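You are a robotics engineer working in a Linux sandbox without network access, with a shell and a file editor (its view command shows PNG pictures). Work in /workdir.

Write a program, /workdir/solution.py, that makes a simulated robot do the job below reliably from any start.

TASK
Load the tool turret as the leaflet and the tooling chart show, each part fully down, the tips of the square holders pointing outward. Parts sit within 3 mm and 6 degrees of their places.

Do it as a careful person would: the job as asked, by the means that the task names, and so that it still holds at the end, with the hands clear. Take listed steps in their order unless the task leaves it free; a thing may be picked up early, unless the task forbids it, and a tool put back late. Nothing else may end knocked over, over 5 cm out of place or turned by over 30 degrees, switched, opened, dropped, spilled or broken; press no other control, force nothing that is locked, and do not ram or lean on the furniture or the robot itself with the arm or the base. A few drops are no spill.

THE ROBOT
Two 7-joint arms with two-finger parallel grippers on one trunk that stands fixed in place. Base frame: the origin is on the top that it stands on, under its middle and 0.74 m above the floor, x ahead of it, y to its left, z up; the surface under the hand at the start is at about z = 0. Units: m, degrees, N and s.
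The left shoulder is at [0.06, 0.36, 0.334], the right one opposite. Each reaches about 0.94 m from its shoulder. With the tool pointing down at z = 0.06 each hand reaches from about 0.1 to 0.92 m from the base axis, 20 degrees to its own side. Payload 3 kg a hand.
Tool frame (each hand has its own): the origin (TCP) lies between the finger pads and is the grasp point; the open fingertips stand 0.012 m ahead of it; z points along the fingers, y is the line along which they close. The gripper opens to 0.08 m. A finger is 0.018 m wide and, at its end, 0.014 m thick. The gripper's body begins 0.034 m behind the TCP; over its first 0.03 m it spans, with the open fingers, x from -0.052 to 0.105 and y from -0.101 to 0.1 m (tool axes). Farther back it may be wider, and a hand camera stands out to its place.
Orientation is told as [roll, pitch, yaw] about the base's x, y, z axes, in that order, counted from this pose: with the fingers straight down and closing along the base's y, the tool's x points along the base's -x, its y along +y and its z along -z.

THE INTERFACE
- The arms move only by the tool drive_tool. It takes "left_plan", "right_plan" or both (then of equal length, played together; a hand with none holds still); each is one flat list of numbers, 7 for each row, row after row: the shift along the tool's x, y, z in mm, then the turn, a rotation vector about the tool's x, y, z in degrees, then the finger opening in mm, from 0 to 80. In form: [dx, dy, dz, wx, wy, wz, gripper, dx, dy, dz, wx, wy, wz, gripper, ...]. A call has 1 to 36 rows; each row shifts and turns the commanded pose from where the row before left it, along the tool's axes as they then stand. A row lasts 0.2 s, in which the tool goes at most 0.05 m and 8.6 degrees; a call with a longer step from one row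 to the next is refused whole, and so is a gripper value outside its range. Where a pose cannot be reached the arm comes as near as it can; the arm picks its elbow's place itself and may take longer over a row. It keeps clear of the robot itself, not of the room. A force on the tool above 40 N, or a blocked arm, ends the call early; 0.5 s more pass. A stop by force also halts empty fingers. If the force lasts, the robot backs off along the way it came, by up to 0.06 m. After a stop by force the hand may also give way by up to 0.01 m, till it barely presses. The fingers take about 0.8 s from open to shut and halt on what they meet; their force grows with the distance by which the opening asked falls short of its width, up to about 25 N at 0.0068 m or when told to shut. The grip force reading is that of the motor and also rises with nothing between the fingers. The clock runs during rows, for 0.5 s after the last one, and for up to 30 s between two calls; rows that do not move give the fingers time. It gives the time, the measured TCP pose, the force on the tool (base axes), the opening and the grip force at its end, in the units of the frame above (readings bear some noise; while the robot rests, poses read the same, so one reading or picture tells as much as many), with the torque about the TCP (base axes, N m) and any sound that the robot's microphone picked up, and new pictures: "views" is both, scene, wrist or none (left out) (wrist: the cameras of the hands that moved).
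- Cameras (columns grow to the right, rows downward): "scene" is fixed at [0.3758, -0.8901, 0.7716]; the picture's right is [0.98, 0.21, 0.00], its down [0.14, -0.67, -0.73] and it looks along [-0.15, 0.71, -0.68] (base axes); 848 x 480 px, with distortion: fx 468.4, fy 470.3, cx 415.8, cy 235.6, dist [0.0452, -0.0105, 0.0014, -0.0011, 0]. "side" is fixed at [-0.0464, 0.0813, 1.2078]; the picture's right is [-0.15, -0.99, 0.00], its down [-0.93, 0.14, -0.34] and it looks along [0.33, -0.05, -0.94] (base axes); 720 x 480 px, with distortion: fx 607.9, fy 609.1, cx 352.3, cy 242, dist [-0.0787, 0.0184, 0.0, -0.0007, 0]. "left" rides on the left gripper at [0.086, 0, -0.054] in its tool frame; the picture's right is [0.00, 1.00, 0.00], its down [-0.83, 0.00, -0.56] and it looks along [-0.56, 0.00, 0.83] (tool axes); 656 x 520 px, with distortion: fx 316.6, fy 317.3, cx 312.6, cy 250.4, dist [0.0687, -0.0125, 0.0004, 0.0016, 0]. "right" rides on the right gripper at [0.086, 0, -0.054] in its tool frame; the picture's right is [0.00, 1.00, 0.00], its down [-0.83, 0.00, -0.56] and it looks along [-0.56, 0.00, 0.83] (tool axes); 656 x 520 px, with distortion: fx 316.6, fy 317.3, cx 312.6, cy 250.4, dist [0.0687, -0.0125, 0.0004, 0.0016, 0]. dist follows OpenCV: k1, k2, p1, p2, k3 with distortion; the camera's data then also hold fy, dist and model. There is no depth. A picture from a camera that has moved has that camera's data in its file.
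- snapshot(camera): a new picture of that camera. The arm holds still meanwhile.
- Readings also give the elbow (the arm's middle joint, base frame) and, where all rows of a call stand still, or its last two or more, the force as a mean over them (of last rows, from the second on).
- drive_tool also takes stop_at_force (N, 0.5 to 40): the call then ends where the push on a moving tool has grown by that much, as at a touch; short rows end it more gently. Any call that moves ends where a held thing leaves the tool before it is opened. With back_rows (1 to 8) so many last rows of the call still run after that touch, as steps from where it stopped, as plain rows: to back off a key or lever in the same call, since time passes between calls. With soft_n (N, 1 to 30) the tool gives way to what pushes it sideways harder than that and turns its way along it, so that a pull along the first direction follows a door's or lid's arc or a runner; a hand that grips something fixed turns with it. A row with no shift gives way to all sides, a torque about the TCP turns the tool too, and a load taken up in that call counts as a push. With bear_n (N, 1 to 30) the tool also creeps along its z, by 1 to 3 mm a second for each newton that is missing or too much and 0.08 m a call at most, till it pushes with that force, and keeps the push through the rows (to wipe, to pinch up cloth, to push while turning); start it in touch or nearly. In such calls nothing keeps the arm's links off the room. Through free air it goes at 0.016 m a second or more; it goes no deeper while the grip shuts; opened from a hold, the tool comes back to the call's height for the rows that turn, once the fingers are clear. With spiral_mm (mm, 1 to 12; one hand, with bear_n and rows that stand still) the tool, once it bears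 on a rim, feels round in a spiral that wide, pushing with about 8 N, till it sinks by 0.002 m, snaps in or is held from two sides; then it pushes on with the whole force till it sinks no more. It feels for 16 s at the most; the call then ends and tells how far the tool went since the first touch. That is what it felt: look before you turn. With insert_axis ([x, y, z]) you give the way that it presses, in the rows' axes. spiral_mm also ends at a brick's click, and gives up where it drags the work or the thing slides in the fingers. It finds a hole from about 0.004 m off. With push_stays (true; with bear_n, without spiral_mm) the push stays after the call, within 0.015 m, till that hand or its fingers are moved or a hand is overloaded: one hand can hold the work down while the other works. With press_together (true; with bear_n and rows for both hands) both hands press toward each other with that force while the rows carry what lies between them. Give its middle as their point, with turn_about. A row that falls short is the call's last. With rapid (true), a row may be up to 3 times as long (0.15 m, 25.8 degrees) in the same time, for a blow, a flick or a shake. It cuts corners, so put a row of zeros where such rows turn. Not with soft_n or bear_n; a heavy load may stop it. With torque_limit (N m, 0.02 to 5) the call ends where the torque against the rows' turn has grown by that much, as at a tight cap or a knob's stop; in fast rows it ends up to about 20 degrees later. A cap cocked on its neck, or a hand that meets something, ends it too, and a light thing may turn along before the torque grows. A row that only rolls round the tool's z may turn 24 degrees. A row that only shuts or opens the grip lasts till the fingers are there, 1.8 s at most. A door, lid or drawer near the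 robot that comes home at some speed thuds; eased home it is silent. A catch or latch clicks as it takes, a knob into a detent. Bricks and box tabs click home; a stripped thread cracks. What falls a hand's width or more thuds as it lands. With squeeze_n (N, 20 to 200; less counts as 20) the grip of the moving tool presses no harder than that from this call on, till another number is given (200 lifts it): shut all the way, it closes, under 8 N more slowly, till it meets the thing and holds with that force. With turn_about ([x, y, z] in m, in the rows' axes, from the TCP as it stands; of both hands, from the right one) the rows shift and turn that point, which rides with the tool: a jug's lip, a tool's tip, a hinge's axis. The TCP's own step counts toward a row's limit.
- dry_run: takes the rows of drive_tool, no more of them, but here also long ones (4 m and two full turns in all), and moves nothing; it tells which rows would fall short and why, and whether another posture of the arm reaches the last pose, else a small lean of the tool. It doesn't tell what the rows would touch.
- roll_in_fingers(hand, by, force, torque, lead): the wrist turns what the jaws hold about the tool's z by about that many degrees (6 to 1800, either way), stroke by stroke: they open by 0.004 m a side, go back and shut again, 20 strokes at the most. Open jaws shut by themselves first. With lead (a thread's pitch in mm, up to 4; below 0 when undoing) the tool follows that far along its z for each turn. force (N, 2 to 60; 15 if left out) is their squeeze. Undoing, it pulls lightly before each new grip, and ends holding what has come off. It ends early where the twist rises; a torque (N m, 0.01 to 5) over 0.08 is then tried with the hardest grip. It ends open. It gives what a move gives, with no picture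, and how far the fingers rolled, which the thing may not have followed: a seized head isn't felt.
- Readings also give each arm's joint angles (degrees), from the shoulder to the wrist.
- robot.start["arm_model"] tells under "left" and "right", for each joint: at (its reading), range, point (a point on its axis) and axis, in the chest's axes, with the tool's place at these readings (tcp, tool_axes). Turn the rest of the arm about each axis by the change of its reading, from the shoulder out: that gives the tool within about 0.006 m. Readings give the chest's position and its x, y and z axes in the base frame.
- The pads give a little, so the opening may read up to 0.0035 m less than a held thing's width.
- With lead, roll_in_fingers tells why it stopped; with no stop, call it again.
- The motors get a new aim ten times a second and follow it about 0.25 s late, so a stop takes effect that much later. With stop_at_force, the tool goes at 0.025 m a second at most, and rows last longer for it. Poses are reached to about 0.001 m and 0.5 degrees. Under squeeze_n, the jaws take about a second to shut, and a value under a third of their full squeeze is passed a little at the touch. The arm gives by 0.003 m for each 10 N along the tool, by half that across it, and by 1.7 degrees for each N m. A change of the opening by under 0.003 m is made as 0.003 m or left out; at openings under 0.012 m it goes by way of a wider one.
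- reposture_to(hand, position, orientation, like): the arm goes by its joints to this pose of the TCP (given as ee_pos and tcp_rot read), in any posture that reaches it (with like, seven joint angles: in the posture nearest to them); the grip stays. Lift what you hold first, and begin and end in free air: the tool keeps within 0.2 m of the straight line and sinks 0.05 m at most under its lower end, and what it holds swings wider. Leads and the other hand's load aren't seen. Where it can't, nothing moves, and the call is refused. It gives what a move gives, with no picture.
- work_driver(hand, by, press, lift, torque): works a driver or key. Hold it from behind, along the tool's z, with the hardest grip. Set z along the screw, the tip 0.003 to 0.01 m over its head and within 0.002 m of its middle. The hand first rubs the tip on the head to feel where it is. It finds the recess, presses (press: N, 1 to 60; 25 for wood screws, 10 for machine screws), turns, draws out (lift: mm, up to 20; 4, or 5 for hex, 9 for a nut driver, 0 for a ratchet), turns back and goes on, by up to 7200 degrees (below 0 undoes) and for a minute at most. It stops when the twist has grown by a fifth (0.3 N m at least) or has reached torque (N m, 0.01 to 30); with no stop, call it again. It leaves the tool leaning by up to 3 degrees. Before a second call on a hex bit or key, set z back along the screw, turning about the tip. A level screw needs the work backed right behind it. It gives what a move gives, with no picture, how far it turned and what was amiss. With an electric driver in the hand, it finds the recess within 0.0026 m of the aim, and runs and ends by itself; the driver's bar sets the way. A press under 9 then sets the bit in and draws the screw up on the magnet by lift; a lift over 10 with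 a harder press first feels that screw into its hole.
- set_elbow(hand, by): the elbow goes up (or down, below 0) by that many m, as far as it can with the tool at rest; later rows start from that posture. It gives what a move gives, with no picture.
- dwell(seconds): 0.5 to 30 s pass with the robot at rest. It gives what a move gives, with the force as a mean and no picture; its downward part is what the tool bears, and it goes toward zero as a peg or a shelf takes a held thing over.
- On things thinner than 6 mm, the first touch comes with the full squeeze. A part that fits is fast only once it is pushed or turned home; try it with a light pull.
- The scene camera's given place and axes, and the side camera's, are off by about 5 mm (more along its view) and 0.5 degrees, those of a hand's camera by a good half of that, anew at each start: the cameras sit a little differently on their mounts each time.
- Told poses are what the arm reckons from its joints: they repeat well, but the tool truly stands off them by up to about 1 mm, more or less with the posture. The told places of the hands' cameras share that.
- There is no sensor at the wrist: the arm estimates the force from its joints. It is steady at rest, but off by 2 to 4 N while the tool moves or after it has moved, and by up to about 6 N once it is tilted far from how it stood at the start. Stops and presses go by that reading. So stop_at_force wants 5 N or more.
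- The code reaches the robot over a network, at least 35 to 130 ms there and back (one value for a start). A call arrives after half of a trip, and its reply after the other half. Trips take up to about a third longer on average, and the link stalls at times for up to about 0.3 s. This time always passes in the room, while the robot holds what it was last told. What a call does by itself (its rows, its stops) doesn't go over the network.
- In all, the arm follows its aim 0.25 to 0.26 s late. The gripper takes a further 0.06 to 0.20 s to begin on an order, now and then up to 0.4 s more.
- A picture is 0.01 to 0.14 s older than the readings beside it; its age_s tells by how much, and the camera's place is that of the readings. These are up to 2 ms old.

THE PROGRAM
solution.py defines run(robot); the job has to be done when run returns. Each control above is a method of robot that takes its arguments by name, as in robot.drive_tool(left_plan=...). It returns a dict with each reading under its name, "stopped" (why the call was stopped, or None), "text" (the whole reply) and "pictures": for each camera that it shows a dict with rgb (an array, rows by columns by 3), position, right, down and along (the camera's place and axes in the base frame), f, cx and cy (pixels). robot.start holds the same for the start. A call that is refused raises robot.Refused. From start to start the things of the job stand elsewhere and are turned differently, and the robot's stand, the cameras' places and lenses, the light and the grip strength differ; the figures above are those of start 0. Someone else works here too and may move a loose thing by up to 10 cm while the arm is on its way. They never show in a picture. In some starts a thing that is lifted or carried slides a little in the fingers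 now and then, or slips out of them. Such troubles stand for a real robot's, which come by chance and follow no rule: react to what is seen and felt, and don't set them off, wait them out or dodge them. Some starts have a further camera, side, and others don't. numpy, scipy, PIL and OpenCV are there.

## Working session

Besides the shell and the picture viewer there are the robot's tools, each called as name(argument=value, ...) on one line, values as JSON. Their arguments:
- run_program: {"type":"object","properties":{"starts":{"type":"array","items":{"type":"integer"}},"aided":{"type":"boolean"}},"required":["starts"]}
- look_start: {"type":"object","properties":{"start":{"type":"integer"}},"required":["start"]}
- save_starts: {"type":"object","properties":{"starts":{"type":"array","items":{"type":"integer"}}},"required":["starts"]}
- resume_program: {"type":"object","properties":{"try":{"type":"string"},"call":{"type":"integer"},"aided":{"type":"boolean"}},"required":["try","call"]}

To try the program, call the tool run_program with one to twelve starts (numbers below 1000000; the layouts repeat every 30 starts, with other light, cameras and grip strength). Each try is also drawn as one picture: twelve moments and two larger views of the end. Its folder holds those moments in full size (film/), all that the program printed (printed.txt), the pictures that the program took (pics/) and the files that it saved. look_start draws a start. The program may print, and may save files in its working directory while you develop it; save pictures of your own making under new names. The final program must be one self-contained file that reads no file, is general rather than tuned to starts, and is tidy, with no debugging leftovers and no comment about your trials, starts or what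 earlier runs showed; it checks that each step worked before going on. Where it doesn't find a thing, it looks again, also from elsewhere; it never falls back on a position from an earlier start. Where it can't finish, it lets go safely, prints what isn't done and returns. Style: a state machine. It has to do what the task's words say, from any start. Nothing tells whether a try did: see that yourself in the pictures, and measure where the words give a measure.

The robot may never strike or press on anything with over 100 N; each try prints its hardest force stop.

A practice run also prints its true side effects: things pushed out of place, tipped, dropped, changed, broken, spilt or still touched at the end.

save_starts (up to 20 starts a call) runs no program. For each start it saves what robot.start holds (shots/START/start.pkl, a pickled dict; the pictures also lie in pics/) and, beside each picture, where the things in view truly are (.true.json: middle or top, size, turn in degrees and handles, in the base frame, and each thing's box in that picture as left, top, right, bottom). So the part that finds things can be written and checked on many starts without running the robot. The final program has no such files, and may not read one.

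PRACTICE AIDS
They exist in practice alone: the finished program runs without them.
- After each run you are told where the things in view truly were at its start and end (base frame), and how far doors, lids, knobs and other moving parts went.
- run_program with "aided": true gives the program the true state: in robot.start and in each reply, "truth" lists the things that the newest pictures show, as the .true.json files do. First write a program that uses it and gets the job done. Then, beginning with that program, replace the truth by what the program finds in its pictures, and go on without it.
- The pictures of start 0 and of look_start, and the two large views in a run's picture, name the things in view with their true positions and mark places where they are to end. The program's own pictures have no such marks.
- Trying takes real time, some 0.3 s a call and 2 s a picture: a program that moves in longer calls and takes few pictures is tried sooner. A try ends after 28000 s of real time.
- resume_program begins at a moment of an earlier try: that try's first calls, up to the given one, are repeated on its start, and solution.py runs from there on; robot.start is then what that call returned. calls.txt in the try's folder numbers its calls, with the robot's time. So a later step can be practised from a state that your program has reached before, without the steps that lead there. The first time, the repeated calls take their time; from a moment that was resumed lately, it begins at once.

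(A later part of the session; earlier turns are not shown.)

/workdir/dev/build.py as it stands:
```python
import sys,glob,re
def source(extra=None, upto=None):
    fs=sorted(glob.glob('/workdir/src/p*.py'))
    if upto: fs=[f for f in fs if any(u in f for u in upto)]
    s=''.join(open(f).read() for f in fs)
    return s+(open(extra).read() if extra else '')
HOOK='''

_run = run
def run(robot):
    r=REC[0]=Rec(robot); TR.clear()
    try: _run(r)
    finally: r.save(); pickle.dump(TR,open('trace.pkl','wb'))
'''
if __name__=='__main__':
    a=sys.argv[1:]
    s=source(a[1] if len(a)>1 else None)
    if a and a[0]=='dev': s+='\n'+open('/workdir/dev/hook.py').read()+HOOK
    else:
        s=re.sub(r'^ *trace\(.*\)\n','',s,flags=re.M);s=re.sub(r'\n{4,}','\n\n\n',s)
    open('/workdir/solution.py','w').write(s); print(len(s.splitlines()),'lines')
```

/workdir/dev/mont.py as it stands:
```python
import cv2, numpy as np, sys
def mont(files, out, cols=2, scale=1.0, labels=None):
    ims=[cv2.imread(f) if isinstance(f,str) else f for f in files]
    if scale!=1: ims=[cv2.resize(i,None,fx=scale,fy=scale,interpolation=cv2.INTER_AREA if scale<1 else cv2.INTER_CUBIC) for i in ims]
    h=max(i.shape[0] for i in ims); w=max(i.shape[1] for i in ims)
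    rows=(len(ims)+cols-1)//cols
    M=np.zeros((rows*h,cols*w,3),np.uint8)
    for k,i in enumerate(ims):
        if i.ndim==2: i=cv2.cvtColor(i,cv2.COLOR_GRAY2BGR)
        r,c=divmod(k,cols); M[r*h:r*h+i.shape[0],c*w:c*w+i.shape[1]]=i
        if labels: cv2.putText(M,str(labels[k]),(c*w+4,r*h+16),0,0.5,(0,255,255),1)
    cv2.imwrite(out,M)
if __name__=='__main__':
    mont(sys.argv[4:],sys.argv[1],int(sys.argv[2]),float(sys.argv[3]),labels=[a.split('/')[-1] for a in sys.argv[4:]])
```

View /workdir/runs/023_start127/film.png

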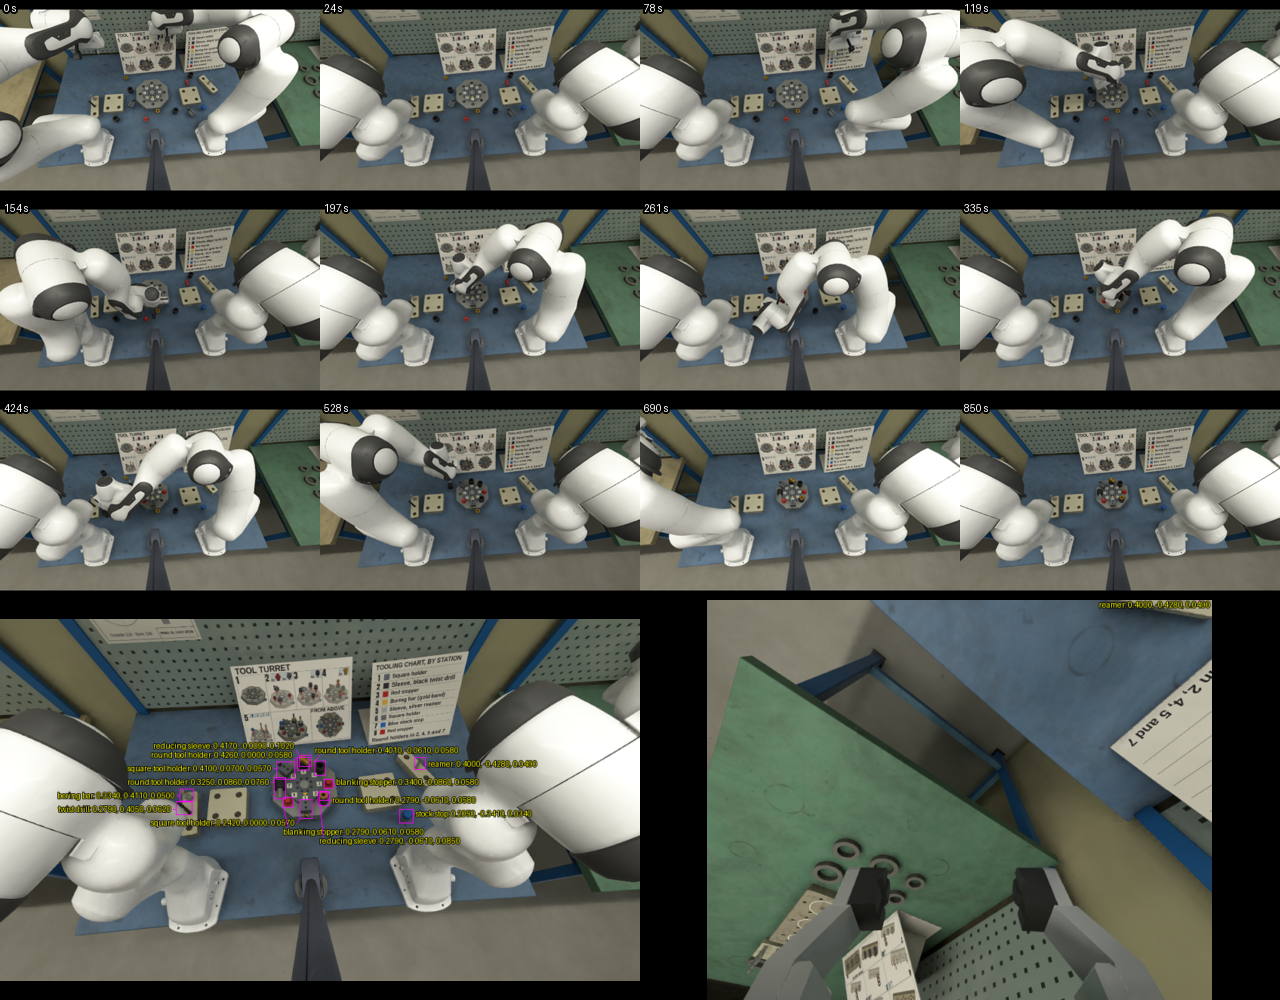

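```bash
cd /workdir/dev; export OMP_NUM_THREADS=1 OPENBLAS_NUM_THREADS=1; python mt.py 023_start127 176 181 324 329 332 372; python lk.py 023_start127 176 181 324 329 332 372 352 389
```

```text
023_start127 176 round holder BAD was [-1.  -0.2  1.5] 0 now [-0.7  0.4  1.8] 0/11 [0.97 0.55] [0.97 0.55]
     [ 5.1 10.5 24.9] 98 [0.4  0.94 0.32]
     [-1.  -0.2  5.6] 8 [0.46 0.94 0.4 ]
     [-0.8  0.2  2.6] 1 [0.5  0.97 0.57]
     [-0.8  0.2  2.6] 1 [0.5  0.97 0.57]
     [-0.7  0.5 -0.9] 11 [0.51 0.98 0.62]
     [-1.6 -1.2  1.5] 49 [0.51 0.98 0.29]
     [-6.1 -9.2 10.7] 80 [0.4  0.96 0.37]
023_start127 181 round holder BAD was [0.2 0.7 1.3] 0 now [0.  0.8 1.3] 0/11 [0.98 0.57] [0.98 0.57]
     [ 6.2 11.8 22.6] 96 [0.45 0.95 0.24]
     [ 6.2 11.9 22.4] 95 [0.46 0.95 0.24]
     [-0.2  0.4  2.1] 1 [0.55 0.99 0.58]
     [-0.2  0.4  2.1] 1 [0.55 0.99 0.58]
     [-0.3  0.2 -0.5] 9 [0.54 0.98 0.56]
     [-4.5 -7.1 11.9] 40 [0.44 0.97 0.3 ]
     [-3.4 -5.1  5.4] 78 [0.48 0.98 0.35]
023_start127 324 round holder BAD was [ 0.3  4.2 17.7] 90 now [-1.5  4.1 17.7] 90/52 [0.9  0.29] [0.9  0.29]
     [-1.5 -3.8 -4.1] 26 [0.79 0.87 0.23]
     [-1.5 -0.4 -0.1] 50 [0.83 0.91 0.31]
     [-1.5  1.3 14.3] 67 [0.66 0.88 0.29]
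     [-1.5  4.8 19.7] 90 [0.59 0.9  0.29]
     [-1.5  6.6 24.9] 92 [0.54 0.88 0.29]
     [-1.5  4.2 15.2] 108 [0.65 0.9  0.21]
     [ -1.6 -21.2  31.1] 148 [0.58 0.92 0.3 ]
023_start127 329 round holder BAD was [18.   1.9 -5. ] 0 now [18.2  1.2 -6.9] 0/38 [0.84 0.34] [0.84 0.34]
     [49.9  1.2 17.1] 47 [0.15 0.84 0.34]
     [57.3  1.2  8.2] 81 [0.11 0.8  0.29]
023_start127 332 round holder BAD was [18.1  1.6 -7. ] 0 now [46.9  0.8 10.5] 83/38 [0.82 0.32] [0.81 0.41]
     [50.   0.7 15. ] 74 [0.12 0.81 0.32]
     [46.9  0.8 10.5] 83 [0.13 0.81 0.41]
023_start127 372 sleeve BAD was [-0.1 -0.2 -1. ] 0 now [-10.   -3.8  -2.1] 33/0 [0.93 0.52] [0.95 0.79]
     [-10.   -3.8  -2.1] 33 [0.93 0.95 0.79]
     [-9.5 -3.7 -3.3] 30 [0.96 0.96 0.7 ]
     [0.9 0.  1.5] 1 [0.88 0.9  0.6 ]
     [0.9 0.  1.5] 1 [0.88 0.9  0.6 ]
     [3.4 0.9 0.6] 27 [0.63 0.78 0.43]
```

View /workdir/view/a.png

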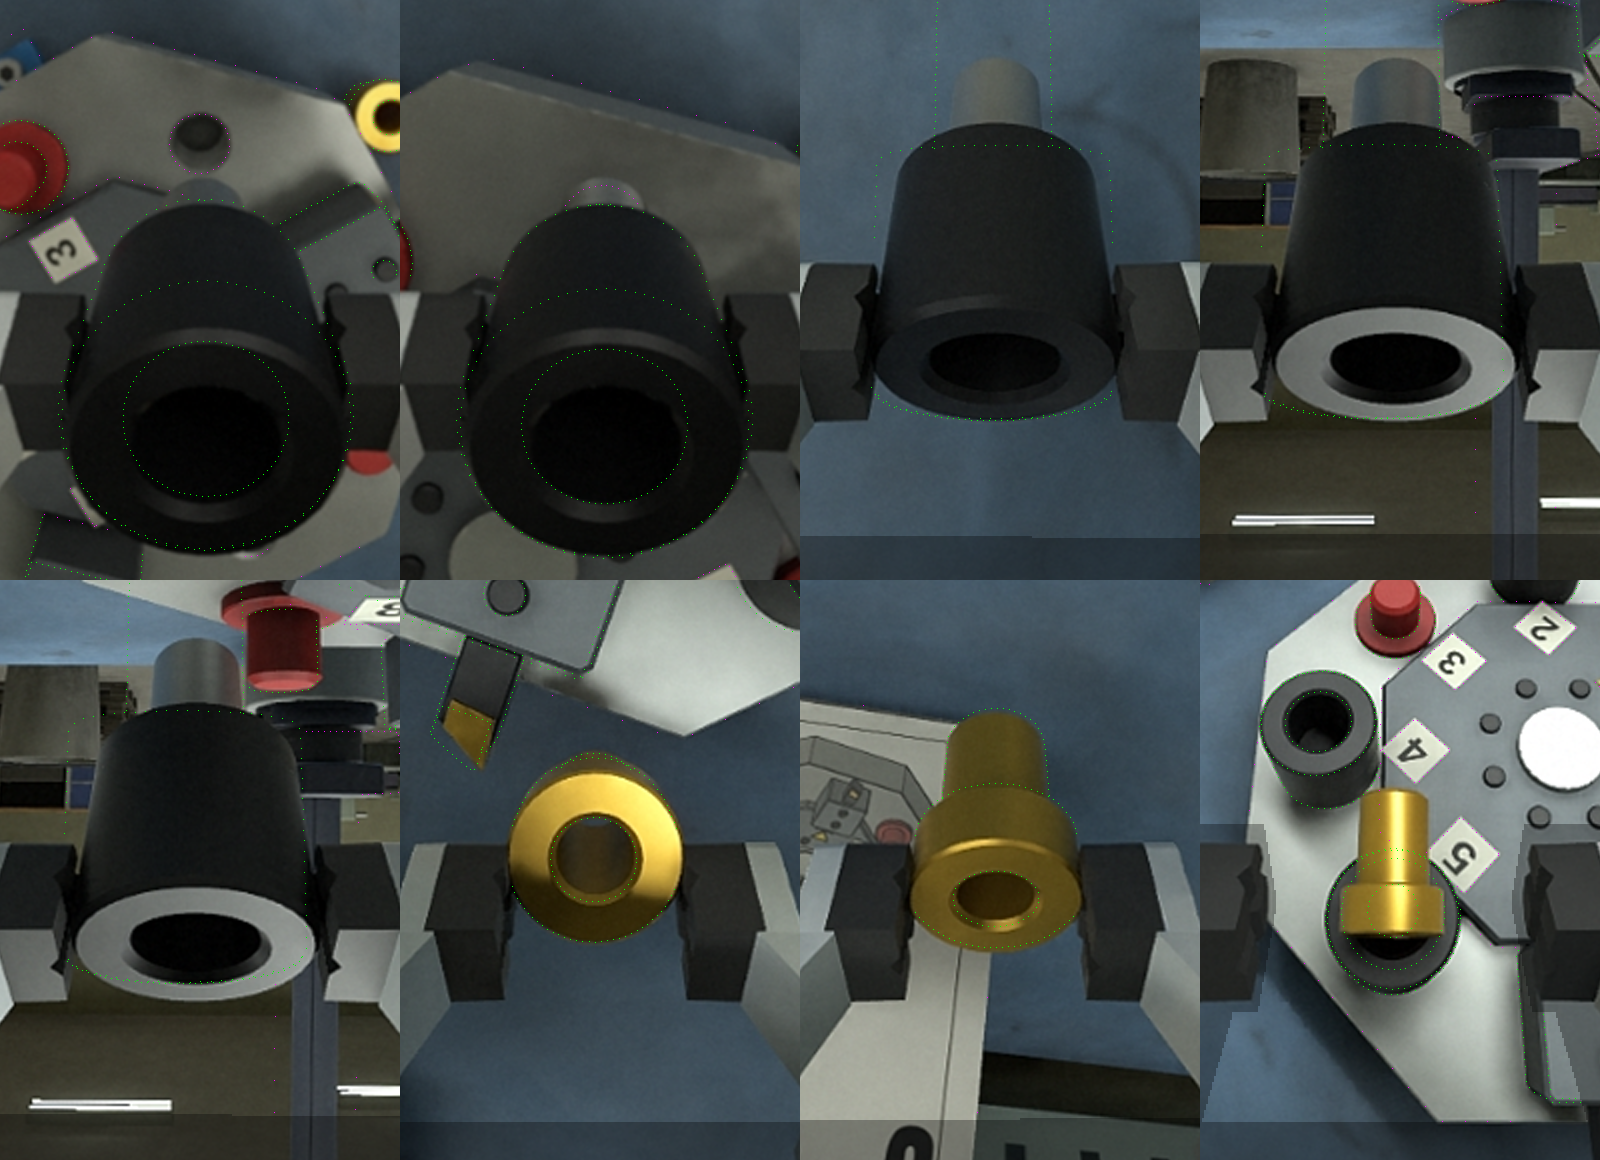

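```bash
cd /workdir; ls; ls runs | tail -12; cat /tmp/all.log | tail -60; wc -l src/*.py; pgrep -af python
```

```text
dev
pics
runs
shots
solution.py
src
start0
view
022_start128
022_start142
022_start143
022_start146
023_start127
023_start133
023_start135
023_start142
023_start143
023_start145
023_start147
023_start148
    19 src/p0_head.py
   160 src/p1_geometry.py
   202 src/p2_things.py
   149 src/p3_arm.py
   292 src/p4_vision.py
   425 src/p5_scene.py
   189 src/p6_motion.py
   331 src/p7_planning.py
    53 src/p8_looking.py
   313 src/p9_machine.py
  2133 total
```

```bash
cd /workdir; cat src/p0_head.py src/p1_geometry.py src/p2_things.py src/p3_arm.py
```

```text
"""Load the tool turret as the leaflet and the tooling chart show.

The hand cameras survey the bench and are calibrated on the turret. A state machine then takes
the leaflet's steps in order: it plans a carry, looks closely, grips, measures the part in the
fingers, sets it down, and checks the result. Lengths are in metres, angles in radians.
"""
import contextlib
import enum
import functools
import itertools
from collections import Counter, defaultdict, namedtuple

import cv2
import numpy as np
from scipy import ndimage
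from scipy.optimize import linear_sum_assignment
from scipy.sparse.csgraph import dijkstra
from scipy.spatial.transform import Rotation


# ---------------------------------------------------------------------------------- geometry

X, Y, Z = np.eye(3)
rad = np.radians
SPHERE = np.array([way / np.linalg.norm(way) for way in itertools.product((-1, 0, 1), repeat=3) if any(way)])


def turn(axis, angle):
    """Rotation matrices about the x (0), y (1) or z (2) axis; angle may be an array."""
    angle = np.asarray(angle, float)
    i, j = (axis + 1) % 3, (axis + 2) % 3
    out = np.zeros(angle.shape + (3, 3))
    out[..., axis, axis] = 1
    out[..., i, i] = out[..., j, j] = np.cos(angle)
    out[..., j, i] = np.sin(angle)
    out[..., i, j] = -out[..., j, i]
    return out


def frame(place=(0, 0, 0), axes=np.eye(3)):
    """Homogeneous poses from places and rotation matrices, which broadcast."""
    place, axes = np.asarray(place, float), np.asarray(axes, float)
    out = np.zeros(np.broadcast_shapes(place.shape[:-1], axes.shape[:-2]) + (4, 4))
    out[..., :3, :3], out[..., :3, 3], out[..., 3, 3] = axes, place, 1
    return out


def spun(angle):
    return frame(axes=turn(2, angle))


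def inverse(pose):
    axes = np.swapaxes(pose[..., :3, :3], -1, -2)
    return frame(-(axes @ pose[..., :3, 3:])[..., 0], axes)


def apply(pose, points):
    return points @ np.swapaxes(pose[..., :3, :3], -1, -2) + pose[..., None, :3, 3]


def shifted(pose, by):
    return frame(by) @ pose


def twist(six):
    """The poses given by a shift and a rotation vector."""
    six = np.asarray(six, float)
    axes = Rotation.from_rotvec(six[..., 3:].reshape(-1, 3)).as_matrix()
    return frame(six[..., :3], axes.reshape(six.shape[:-1] + (3, 3)))


def rotvec(axes):
    return Rotation.from_matrix(axes).as_rotvec()


def norm(vectors):
    return np.sqrt((np.asarray(vectors) ** 2).sum(-1))


def angle_between(a, b):
    return np.arccos(np.clip(np.dot(a, b) / norm(a) / norm(b), -1, 1))


def between(start, end, count):
    """count poses on the straight way from start (left out) to end."""
    share = np.arange(1, count + 1)[:, None] / count
    swing = Rotation.from_rotvec(share * rotvec(start[:3, :3].T @ end[:3, :3])).as_matrix()
    return frame(start[:3, 3] + share * (end[:3, 3] - start[:3, 3]), start[:3, :3] @ swing)


def circle(radius, count=32, phase=0.0):
    angles = phase + np.arange(count) * 2 * np.pi / count
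    return radius * np.c_[np.cos(angles), np.sin(angles)]


def oblong(x0, x1, y0, y1, cut=0.0):
    """Corners of a rectangle, anticlockwise, with the corners cut off by so much."""
    if not cut:
        return np.array([(x1, y0), (x1, y1), (x0, y1), (x0, y0)])
    return np.array([(x1, y0 + cut), (x1, y1 - cut), (x1 - cut, y1), (x0 + cut, y1),
                     (x0, y1 - cut), (x0, y0 + cut), (x0 + cut, y0), (x1 - cut, y0)])


def at_height(corners, z):
    return np.c_[corners, np.full(len(corners), z)]


class Solid:
    """A cylinder (section: a radius) or a convex prism (section: corners) in its own frame."""

    def __init__(self, section, low, high, colour="any", bevels=(0.0, 0.0), pose=np.eye(4), taper=1):
        self.round = np.isscalar(section)
        self.corners = circle(section, 48) if self.round else np.asarray(section, float)
        self.radius = norm(self.corners).max()
        self.low, self.high, self.colour = low, high, colour
        self.pose, self.inward = pose, inverse(pose)
        sides = np.roll(self.corners, -1, 0) - self.corners
        self.normals = np.c_[sides[:, 1], -sides[:, 0]] / norm(sides)[:, None]
        self.offsets = (self.normals * self.corners).sum(1)
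        rings = []
        for z, bevel, way in zip((low, high), bevels, (1, -taper)):
            rings.append(at_height(self.corners, z + way * bevel))
            if bevel:
                rings.append(at_height(self.corners * (1 - bevel / self.offsets.min()), z))
        self.vertices = apply(pose, np.vstack(rings))
        self.middle = (self.vertices.min(0) + self.vertices.max(0)) / 2

    def surface(self, spacing):
        """Points all over the surface."""
        def steps(a, b):
            return np.linspace(a, b, int(np.ceil(norm(np.atleast_1d(b - a)) / spacing)) + 1)
        if self.round:
            rim = circle(self.radius, max(8, int(2 * np.pi * self.radius / spacing)))
        else:
            rim = np.vstack([steps(a, b)[:-1] for a, b in zip(self.corners, np.roll(self.corners, -1, 0))])
        grid = np.array(list(itertools.product(*map(steps, rim.min(0), rim.max(0)))))
        grid = grid[self.sideways(grid) < -spacing / 3]
        layers = [at_height(rim, z) for z in steps(self.low, self.high)]
        return apply(self.pose, np.vstack(layers + [at_height(grid, self.low), at_height(grid, self.high)]))

    def sideways(self, points):
        if self.round:
            return np.hypot(points[..., 0], points[..., 1]) - self.radius
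        return functools.reduce(np.maximum, (points[..., 0] * nx + points[..., 1] * ny - offset
                                             for (nx, ny), offset in zip(self.normals, self.offsets)))

    def distance(self, points):
        points = apply(self.inward, points)
        side = self.sideways(points)
        end = np.maximum(self.low - points[..., 2], points[..., 2] - self.high)
        return np.where((side > 0) & (end > 0), np.hypot(side, end), np.maximum(side, end))

    def entry(self, cameras, rays, grown=0.0):
        """The depth at which each ray (3, n) of cameras at these poses meets the solid, else inf."""
        cameras = (self.inward @ cameras).astype(np.float32)
        ox, oy, oz = np.moveaxis(cameras[..., :3, 3:], -2, 0)
        rx, ry, rz = np.moveaxis(cameras[..., :3, :3], -2, 0) @ rays + 1e-9
        ends = [(float(z) - oz) / rz for z in (self.low - grown, self.high + grown)]
        near, far = np.minimum(*ends), np.maximum(*ends)
        if self.round:
            a, b = rx * rx + ry * ry, ox * rx + oy * ry
            root = np.sqrt(np.maximum(b * b - a * (ox * ox + oy * oy - float(self.radius + grown) ** 2), 0))
            near, far = np.maximum(near, (-b - root) / a), np.minimum(far, (root - b) / a)
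        else:
            for (nx, ny), offset in zip(self.normals.tolist(), self.offsets.tolist()):
                rate = rx * nx + ry * ny + 3e-13
                reach = (offset + grown - ox * nx - oy * ny) / rate
                near = np.maximum(near, reach * (rate < 0))
                far = np.minimum(far, np.where(rate > 0, reach, np.inf))
        return np.where((near < far) & (near > 0) & (self.high - self.low > -2 * grown), near, np.inf)


def box(x0, x1, y0, y1, low, high, colour="any"):
    return Solid(oblong(x0, x1, y0, y1), low, high, colour)


def profile_xz(corners, half_width, colour="any"):
    """A prism whose section lies in the x-z plane."""
    return Solid(corners, -half_width, half_width, colour, pose=frame(axes=turn(0, np.pi / 2)))


# ---------------------------------------------------------------------- the things of the job

Socket = namedtuple("Socket", "x y top floor radius")
Hold = namedtuple("Hold", "width heights offsets ways", defaults=((0.0, 0.0045, 0.008), (np.eye(3),)))
CROSSWISE, ENDWISE = turn(2, np.pi / 2), turn(0, np.pi / 2)   # the fingers close along the part's x or z, not its y


class Kind:
    """The shape of a sort of thing. Its z axis points up when it stands, from its foot at 0.

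    key is the solid that shows best, faces are flat shapes on the solids, lying gives tilt and spin
    of the other ways in which it can rest, and guards are zones that the robot will not enter.
    """

    def __init__(self, name, solids, key=0, faces=(), sockets=(), holds=(), lying=(), guards=()):
        self.name, self.solids, self.faces, self.sockets, self.holds = name, solids, list(faces), sockets, holds
        self.symmetric = all(solid.round for solid in solids)
        self.rests = [turn(1, rad(tilt)) @ turn(2, rad(spin)) for tilt, spin in [(0, 0), *lying]]
        self.vertices = np.vstack([solid.vertices for solid in solids + self.faces])
        self.length = self.vertices[:, 2].max()
        self.middle = Z * self.length / 2
        self.end_for_end = frame(Z * self.length, turn(0, np.pi))
        self.size = norm(self.vertices - self.middle).max()
        self.shank, self.key, self.guards = solids[0], solids[key], list(guards)

    def surface(self):
        return np.vstack([solid.surface(0.008) for solid in self.solids])

    def resting(self, xy, axes, level=0.0):
        """Poses with the key solid over xy and the lowest point at that level."""
        place = -(axes @ self.key.middle)
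        place[..., :2] += xy
        place[..., 2] = level - (axes[..., 2, :] @ self.vertices.T).min(-1)
        return frame(place, axes)


def face(section, z, colour, xy=(0, 0)):
    return Solid(section, z, z + 0.0002, colour, pose=frame((*xy, 0)))


def shank(length, colour="steel bench dark", radius=0.01):
    return Solid(radius, 0, length, colour, (0.001, 0))


ROUND = Kind("round holder", [shank(0.032), Solid(0.0195, 0.032, 0.068, "black dark navy", (0.001, 0.001))], 1,
             faces=[face(0.0188, 0.0679, "black sheen"), face(0.0108, 0.068, "dark")],
             sockets=[Socket(0, 0, 0.068, 0.04, 0.0108)],
             holds=[Hold(0.039, (0.054, 0.06, 0.046, 0.038)), Hold(0.02, (0.012, 0.004)), Hold(0.068, (0.034,), ways=[ENDWISE])],
             lying=[(90, 0), (180, 0)])
SQUARE = Kind("square holder",
              [shank(0.032), Solid(oblong(-0.02, 0.02, -0.02, 0.02, 0.0015), 0.032, 0.062, "grey black dark navy", (0.001, 0.001)),
               box(0.02, 0.04, -0.006, 0.006, 0.047, 0.059, "black dark"),
               Solid([(0.034, -0.005), (0.04, -0.005), (0.044, 0.005), (0.034, 0.005)], 0.059, 0.062, "gold")], 1,
              faces=[face(oblong(-0.019, 0.019, -0.019, 0.019), 0.062, "grey")]
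              + [face(0.004, 0.064, "black", (x, 0)) for x in (-0.009, 0.009)],
              holds=[Hold(0.04, (0.049, 0.055, 0.06), (0.0, 0.008)), Hold(0.04, (0.037, 0.047, 0.056), (0.016, 0.019, 0.022), [CROSSWISE]),
                     Hold(0.012, (0.053, 0.059), (0.032,)), Hold(0.02, (0.012,), (0.0,), [np.eye(3), CROSSWISE]),
                     Hold(0.064, (0.032,), (0.0,), [ENDWISE])],
              lying=[(90, 90), (90, 180), (90, 270), (180, 0)])
STOPPER = Kind("red stopper", [Solid(0.01, 0, 0.02, "red", (0.0018, 0)), Solid(0.017, 0.02, 0.025, "red", (0.0006, 0.0006)),
                               Solid(0.01, 0.025, 0.044, "red", (0, 0.0018))], 1,
               holds=[Hold(0.02, (0.037, 0.04, 0.043)), Hold(0.02, (0.008, 0.005, 0.002)), Hold(0.044, (0.022,), ways=[ENDWISE])],
               lying=[(70, 0), (90, 0), (180, 0)])
SLEEVE = Kind("sleeve", [shank(0.026, "gold"), Solid(0.014, 0.026, 0.038, "gold", (0.0005, 0.001))], 1,
              faces=[face(0.0068, 0.038, "brown")], sockets=[Socket(0, 0, 0.038, -0.002, 0.0068)],
              holds=[Hold(0.028, (0.0375, 0.041, 0.033)), Hold(0.02, (0.008, 0.002)), Hold(0.038, (0.019,), ways=[ENDWISE])],
              lying=[(81, 0), (180, 0)])
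STOP = Kind("stock stop", [shank(0.046), Solid(0.016, 0.046, 0.068, "blue", (0.0005, 0.003))], 1,
            holds=[Hold(0.032, (0.056, 0.062, 0.05)), Hold(0.02, (0.028, 0.014, 0.004)), Hold(0.068, (0.034,), ways=[ENDWISE])],
            lying=[(83, 0), (180, 0)])
DRILL = Kind("twist drill", [Solid(0.006, 0, 0.116, "black", (0.001, 0.003))],
             holds=[Hold(0.012, (0.091, 0.1, 0.075, 0.055, 0.108, 0.032, 0.01))], lying=[(90, 0)])
REAMER = Kind("reamer", [shank(0.06, "steel cream", 0.006), Solid(0.0065, 0.06, 0.09, "steel black")],
              holds=[Hold(0.013, (0.066, 0.076, 0.085)), Hold(0.012, (0.045, 0.025, 0.007))], lying=[(90, 0)])
BORING_BAR = Kind("boring bar", [Solid(0.01, 0, 0.052, "steel cream", (0.001, 0.003), taper=3),
                                 Solid(0.007, 0.052, 0.08, "steel"), Solid(0.007, 0.08, 0.088, "gold"),
                                 Solid(0.007, 0.088, 0.092, "steel", (0, 0.0015))],
                  holds=[Hold(0.014, (0.068, 0.078, 0.086)), Hold(0.02, (0.038, 0.022, 0.007))], lying=[(90, 0)])

# A stopper looks the same either way up, but for its flange, which lies half a millimetre toward the knob.
PIN = Kind("stopper's pin", [Solid(0.01, 0, 0.044, "red", (0.0018, 0.0018))],
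           faces=[face(*ring, "red") for ring in ((0.0082, -0.0002), (0.01, 0.0017), (0.01, 0.0421), (0.0082, 0.044))])
FLANGE = Kind("stopper's flange", [Solid(0.017, 0.0195, 0.0245, "red", (0.0006, 0.0006))])

# A square holder looks the same from four sides, but for its tip.
BLOCK, TIP = Kind("square holder's block", SQUARE.solids[:2]), Kind("square holder's tip", SQUARE.solids[2:])

# The leaflet's steps 2 to 5 with the chart's stations, numbered anticlockwise from the arrow.
STEPS = [[(SQUARE, 1), (SQUARE, 6), (STOPPER, 3), (STOPPER, 8)],
         [(ROUND, 2), (ROUND, 4), (ROUND, 5), (ROUND, 7)],
         [(SLEEVE, 2), (SLEEVE, 5)],
         [(STOP, 7), (BORING_BAR, 4), (REAMER, 5), (DRILL, 2)]]
JOBS = [job for step in STEPS for job in step]
PARTS = Counter(kind for kind, _ in JOBS)

DECK, HUB = 0.056, 0.066
STATIONS = circle(0.086, 8, np.pi)


def octagon(across):
    return circle(across / 2 / np.cos(np.pi / 8), 8, np.pi / 8)


TURRET = Kind("turret", [Solid(octagon(0.228), 0, DECK, "metal dark"), Solid(octagon(0.132), DECK, HUB, "metal"),
                         box(-0.013, 0.013, -0.135, 0.135, 0, 0.008, "blue")],
              faces=[face(0.011, DECK, "black grey", xy) for xy in STATIONS]
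              + [face(oblong(-0.009, 0.009, -0.009, 0.009), HUB, "paper", xy) for xy in circle(0.053, 8)]
              + [face([(-0.043, 0.0), (-0.032, -0.008), (-0.032, 0.008)], HUB, "gold")],
              sockets=[Socket(x, y, DECK, 0.018, 0.0108) for x, y in STATIONS])


def stand(name, length, width, height, holes):
    top = oblong(-length / 2, length / 2, -width / 2, width / 2, 0.004)
    return Kind(name, [Solid(top, 0, height, "cream brown")],
                faces=[face(top, height - 0.0001, "cream")] + [face(r, height, "brown black", (x, y)) for x, y, r in holes],
                sockets=[Socket(x, y, height, 0.004, r) for x, y, r in holes])


def board(name, width):
    return Kind(name, [profile_xz([(-0.097, 0.002), (-0.093, 0), (0.058, 0.262), (0.054, 0.265)], width / 2, "paper metal")])


def prop(board):
    """What holds a board up from behind."""
    return Kind("prop", [profile_xz([(-0.09, 0), (0.1, 0), (0.062, 0.26)], board.key.high - 0.002)])


HOLDER_STAND = stand("holder stand", 0.132, 0.132, 0.038,
                     [(x, y, 0.011) for x in (-0.038, 0.038) for y in (-0.038, 0.038)])
TOOL_STAND = stand("tool stand", 0.162, 0.052, 0.032, [(-0.055, 0, 0.011), (0, 0, 0.007), (0.055, 0, 0.011)])
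LEAFLET, CHART = BOARDS = board("leaflet", 0.42), board("tooling chart", 0.34)
FURNITURE = Counter({TURRET: 1, LEAFLET: 1, CHART: 1, HOLDER_STAND: 2, TOOL_STAND: 2})
MAST = Kind("camera mast", [Solid(0.052, 0, 0.08), box(-0.115, 0.078, -0.034, 0.034, 0.07, 0.105),
                            Solid(0.028, 0, 0.9, pose=frame((0, 0, 0.1), turn(1, rad(-11))))])
FOOT = Kind("arm's foot", [Solid(0.073, 0, 0.06, "metal"), Solid(0.064, 0.06, 0.15, "metal"),
                           Solid(oblong(-0.157, 0.025, -0.097, 0.097, 0.01), 0, 0.022, "metal"),
                           Solid(oblong(-0.13, 0.03, -0.088, 0.088, 0.025), 0.022, 0.11, "metal")],
            guards=[Solid(0.094, 0, 0.17)])


class Thing:
    """A thing at a pose in the base frame."""

    def __init__(self, kind, pose=np.eye(4)):
        self.kind, self.pose = kind, pose

    @property
    def middle(self):
        return self.pose[:3, :3] @ self.kind.middle + self.pose[:3, 3]

    @property
    def axis(self):
        return self.pose[:3, 2]

    def distance(self, points, guarded=False):
        local = apply(inverse(self.pose), points)
        return np.min([solid.distance(local) for solid in self.kind.solids + self.kind.guards * guarded], 0)

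    def seat(self, socket, kind):
        """The pose of a part of that kind when it is fully down in the socket."""
        wide = [solid.low for solid in kind.solids if solid.radius > socket.radius]
        depth = min([socket.top - socket.floor] + wide)
        return self.pose @ frame((socket.x, socket.y, socket.top - depth))


def loaded(turret, placed):
    """For each job of the leaflet, its part: the one in `placed`, or else one as it is to sit."""
    parts, hosts = {}, {}
    for kind, station in JOBS:
        if station in hosts:
            pose = hosts[station].seat(hosts[station].kind.sockets[0], kind)
        else:
            socket = TURRET.sockets[station - 1]
            pose = turret.seat(socket, kind) @ spun(np.arctan2(socket.y, socket.x))
        parts[kind, station] = hosts[station] = placed.get((kind, station)) or Thing(kind, pose)
    return parts


def sits(part, pose):
    """Whether the part is at the pose, with a margin to what the task allows."""
    offset = inverse(pose) @ part.pose
    angle = angle_between(offset[:3, 2], Z) if part.kind.symmetric else norm(rotvec(offset[:3, :3]))
    return norm(apply(offset, part.kind.middle[None])[0] - part.kind.middle) < 0.0025 and angle < rad(4.5)


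def fits(kind, socket):
    return 0 < socket.radius - kind.shank.radius < 0.002


def clearance(things, points, radii=0.0, enough=0.05):
    """The least gap, at most `enough`, from each set of balls (sets, balls, 3) to things and bench."""
    gaps = np.minimum((points[..., 2] - radii).min(-1), enough)
    low, high = points.min(-2), points.max(-2)
    for thing in things:
        corners = apply(thing.pose, np.vstack([solid.vertices for solid in thing.kind.solids + thing.kind.guards]))
        near = norm(np.maximum(np.maximum(low - corners.max(0), corners.min(0) - high), 0)) < enough + np.max(radii)
        if near.any():
            gaps[near] = np.minimum(gaps[near], (thing.distance(points[near], True) - radii).min(-1))
    return gaps

# ---------------------------------------------------------------------------------- the robot

DOWN = np.diag([-1.0, 1.0, -1.0])                         # the tool's axes at roll = pitch = yaw = 0
CAMERA = frame((0.086, 0, -0.054), turn(1, rad(-34.2)) @ turn(2, np.pi / 2))
WIDEST = 0.08
PAD = 0.003                                               # the pads' middle lies so far ahead of the TCP
HAND_BODY = [Solid(oblong(-0.023, 0.023, -0.104, 0.104, 0.006), -0.125, -0.034),
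             box(-0.053, -0.02, -0.019, 0.019, -0.08, -0.043),
             profile_xz([(0.098, -0.046), (0.072, -0.064), (0.086, -0.083), (0.112, -0.066)], 0.014),
             profile_xz([(0.03, -0.087), (0.03, -0.098), (0.08, -0.077), (0.076, -0.066)], 0.006),
             Solid(0.046, -0.16, -0.105), box(-0.03, 0.03, -0.1, 0.1, -0.152, -0.108)]
BODY_POINTS = np.vstack([solid.surface(spacing) for solid, spacing
                         in zip(HAND_BODY, (0.011, 0.01, 0.01, 0.012, 0.018, 0.025))])
HAND_BALLS = np.array([(0, y, z) for y in (-0.075, -0.025, 0.025, 0.075) for z in (-0.06, -0.115)]
                      + [(0.09, 0, -0.064), (0.05, 0, -0.08), (-0.03, 0, -0.06), (0, -0.04, -0.01), (0, 0.04, -0.01)])
HAND_RADII = np.array([0.038] * 8 + [0.025, 0.025, 0.032, 0.03, 0.03])

# Balls that fill the right arm's links: the joint, from, to, radius. The left arm is its mirror image.
LINKS = [(0, (0, 0, -0.19), (0, 0, -0.12), 0.058), (0, (0, -0.02, -0.09), (0, -0.07, 0), 0.06),
         (1, (0, 0.07, 0), (0, 0.02, 0.09), 0.06), (1, (0, 0, 0.12), (0, 0, 0.23), 0.06),
         (2, (0, 0, 0.24), (0.0825, 0.052, 0.316), 0.061), (3, (0, -0.052, 0), (-0.0825, 0, 0.09), 0.061),
         (4, (0, 0, -0.28), (0, 0, -0.215), 0.058), (4, (0, 0.04, -0.18), (0, 0.085, -0.09), 0.04),
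         (4, (0, 0.08, -0.03), (0, 0.06, 0), 0.052), (5, (0, 0, 0), (-0.088, 0, 0), 0.05),
         (5, (-0.088, 0, -0.045), (-0.088, 0, 0.06), 0.047)]
BALL_JOINT = np.repeat([link[0] for link in LINKS], 3)
BALL_PLACE = np.vstack([np.linspace(link[1], link[2], 3) for link in LINKS])
BALL_RADII = np.r_[np.repeat([link[3] for link in LINKS], 3), HAND_RADII]
TRUNK, FOREARM, MOVING_LINKS = slice(0, 12), slice(21, None), slice(6, len(BALL_JOINT))
UPPER_ARM, LOWER_ARM, WRIST = np.array([0.0825, 0, 0.316]), np.array([-0.0825, 0, 0.384]), np.array([-0.088, 0, 0.207])


def fingers(opening):
    """The solids of both fingers in the tool frame."""
    solids = []
    for side in (turn(2, np.pi / 2), turn(2, -np.pi / 2)):
        pose = frame(side @ (X * opening / 2), side @ turn(0, np.pi / 2))
        solids += [Solid([(0, -0.006), (0.0145, -0.006), (0.0145, 0.012), (0, 0.012)], -0.009, 0.009, pose=pose),
                   Solid([(0.006, -0.034), (0.027, -0.034), (0.027, -0.027), (0.0145, -0.006), (0.004, -0.006)],
                         -0.0105, 0.0105, pose=pose)]
    return solids


@functools.cache
def finger_points(opening):
    return np.vstack([solid.surface(0.005) for solid in fingers(opening)])


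def tool_axes(pitch, yaw):
    return turn(2, yaw) @ turn(1, pitch) @ DOWN


def looking(target, distance, yaw, dip):
    """The tool pose whose camera looks at the target, toward yaw and so far below the horizon."""
    axes = tool_axes(dip - rad(55.8), yaw) @ CAMERA[:3, :3]
    return frame(target - distance * axes[:, 2], axes) @ inverse(CAMERA)


class Arm:
    """Kinematics and state of one arm."""

    def __init__(self, name, start):
        model = start["arm_model"][name]
        self.name = name
        self.side = 1 if name == "left" else -1
        self.shoulder = np.add(start["chest position"], model["point"][0])
        self.low, self.high = rad(model["range"]).T
        self.signs = np.array([-self.side, 1] * 3 + [-self.side])
        self.mirror = np.array([1, -self.side, 1])
        self.mount = np.eye(4)                            # correction of the camera's told pose
        self.white = None                                 # how the camera shows a grey as light as the bench
        self.asked = WIDEST                               # the opening last asked for
        self.load = None                                  # the part in the fingers, in the tool frame
        self.barred = []                                  # postures to which no way was found
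        self.read(start)

    def read(self, reply):
        def value(key):
            return np.array(reply[f"{self.name}_{key}"], float)
        self.pose = frame(value("ee_pos"), Rotation.from_euler("xyz", value("tcp_rot"), True).as_matrix() @ DOWN)
        self.joints, self.force, self.opening = rad(value("joint angles")), value("force"), float(value("width"))

    def chain(self, joints):
        """Origins and axes of the seven links; the last is the tool."""
        angles = np.moveaxis(joints * self.signs, -1, 0)
        axes = list(itertools.accumulate((turn(2 - i % 2, a) for i, a in enumerate(angles)), np.matmul))
        elbow = self.shoulder + axes[2] @ UPPER_ARM
        wrist = elbow + axes[3] @ LOWER_ARM
        shoulder = np.broadcast_to(self.shoulder, elbow.shape)
        return np.stack([shoulder] * 3 + [elbow, wrist, wrist, wrist + axes[5] @ WRIST], -2), np.stack(axes, -3)

    def tool(self, joints):
        origins, axes = self.chain(joints)
        return frame(origins[..., 6, :], axes[..., 6, :, :])

    def balls(self, joints):
        origins, axes = self.chain(joints)
        links = origins[..., BALL_JOINT, :] + np.einsum("...kij,kj->...ki", axes[..., BALL_JOINT, :, :],
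                                                       BALL_PLACE * self.mirror)
        return np.concatenate([links, apply(frame(origins[..., 6, :], axes[..., 6, :, :]), HAND_BALLS)], -2)

    def slack(self, joints):
        """How far each joint is from its nearer end."""
        return np.minimum(joints - self.low, self.high - joints)

    def postures(self, pose, count=110):
        """Joint angles that reach the pose, for a sweep of the last joint."""
        q7 = np.linspace(self.low[6], self.high[6], count) * self.signs[6]
        hand = pose[:3, :3] @ turn(2, -q7)
        span = pose[:3, 3] - hand @ WRIST - self.shoulder
        bend = (norm(span) ** 2 - UPPER_ARM @ UPPER_ARM - LOWER_ARM @ LOWER_ARM) / (2 * norm(UPPER_ARM) * norm(LOWER_ARM))
        q4 = np.arccos(np.clip(bend, -1, 1)) + angle_between(UPPER_ARM, LOWER_ARM)
        in_forearm = turn(1, -q4) @ UPPER_ARM + LOWER_ARM
        in_hand = np.einsum("nji,nj->ni", hand, span)
        sine = -in_hand[:, 1] / in_forearm[:, 0]
        valid = (abs(bend) < 1) & (abs(sine) < 1)
        first = np.arcsin(np.clip(sine, -1, 1))
        found = []
        for q5 in (first, np.copysign(np.pi, first) - first):
            q6 = np.arctan2(in_forearm[:, 0] * np.cos(q5), in_forearm[:, 2]) - np.arctan2(in_hand[:, 0], in_hand[:, 2])
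            q6 = (q6 + np.pi / 2) % (2 * np.pi) - np.pi / 2
            upper = hand @ turn(1, -q6) @ turn(2, -q5) @ turn(1, -q4)
            for way in (1, -1):
                joints = self.signs * np.c_[np.arctan2(way * upper[:, 1, 2], way * upper[:, 0, 2]),
                                            way * np.arccos(np.clip(upper[:, 2, 2], -1, 1)),
                                            np.arctan2(way * upper[:, 2, 1], -way * upper[:, 2, 0]), q4, q5, q6, q7]
                found.append(joints[valid & (self.slack(joints).min(1) > rad(1))])
        return np.vstack(found)

    def follow(self, joints, poses):
        """The joint angles along a way of the tool, from each of the given postures, with least motion."""
        path = []
        for pose in poses:
            for _ in range(2):
                origins, axes = self.chain(joints)
                lines = np.stack([axes[..., i, :, 2 - i % 2] for i in range(7)], -2) * self.signs[:, None]
                jacobian = np.concatenate([np.cross(lines, origins[..., 6:, :] - origins), lines], -1)
                error = np.concatenate([pose[..., :3, 3] - origins[..., 6, :],
                                        rotvec(pose[..., :3, :3] @ np.swapaxes(axes[..., 6, :, :], -1, -2))], -1)
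                square = np.swapaxes(jacobian, -1, -2) @ jacobian + 1e-6 * np.eye(6)
                joints = joints + (jacobian @ np.linalg.solve(square, error[..., None]))[..., 0]
            path.append(joints)
        return np.stack(path, -2)

    def own_gap(self, balls):
        """The gap between the forearm and hand and the arm's own shoulder."""
        gaps = norm(balls[..., FOREARM, None, :] - balls[..., None, TRUNK, :])
        return (gaps - BALL_RADII[FOREARM, None] - BALL_RADII[TRUNK]).min((-1, -2))
```

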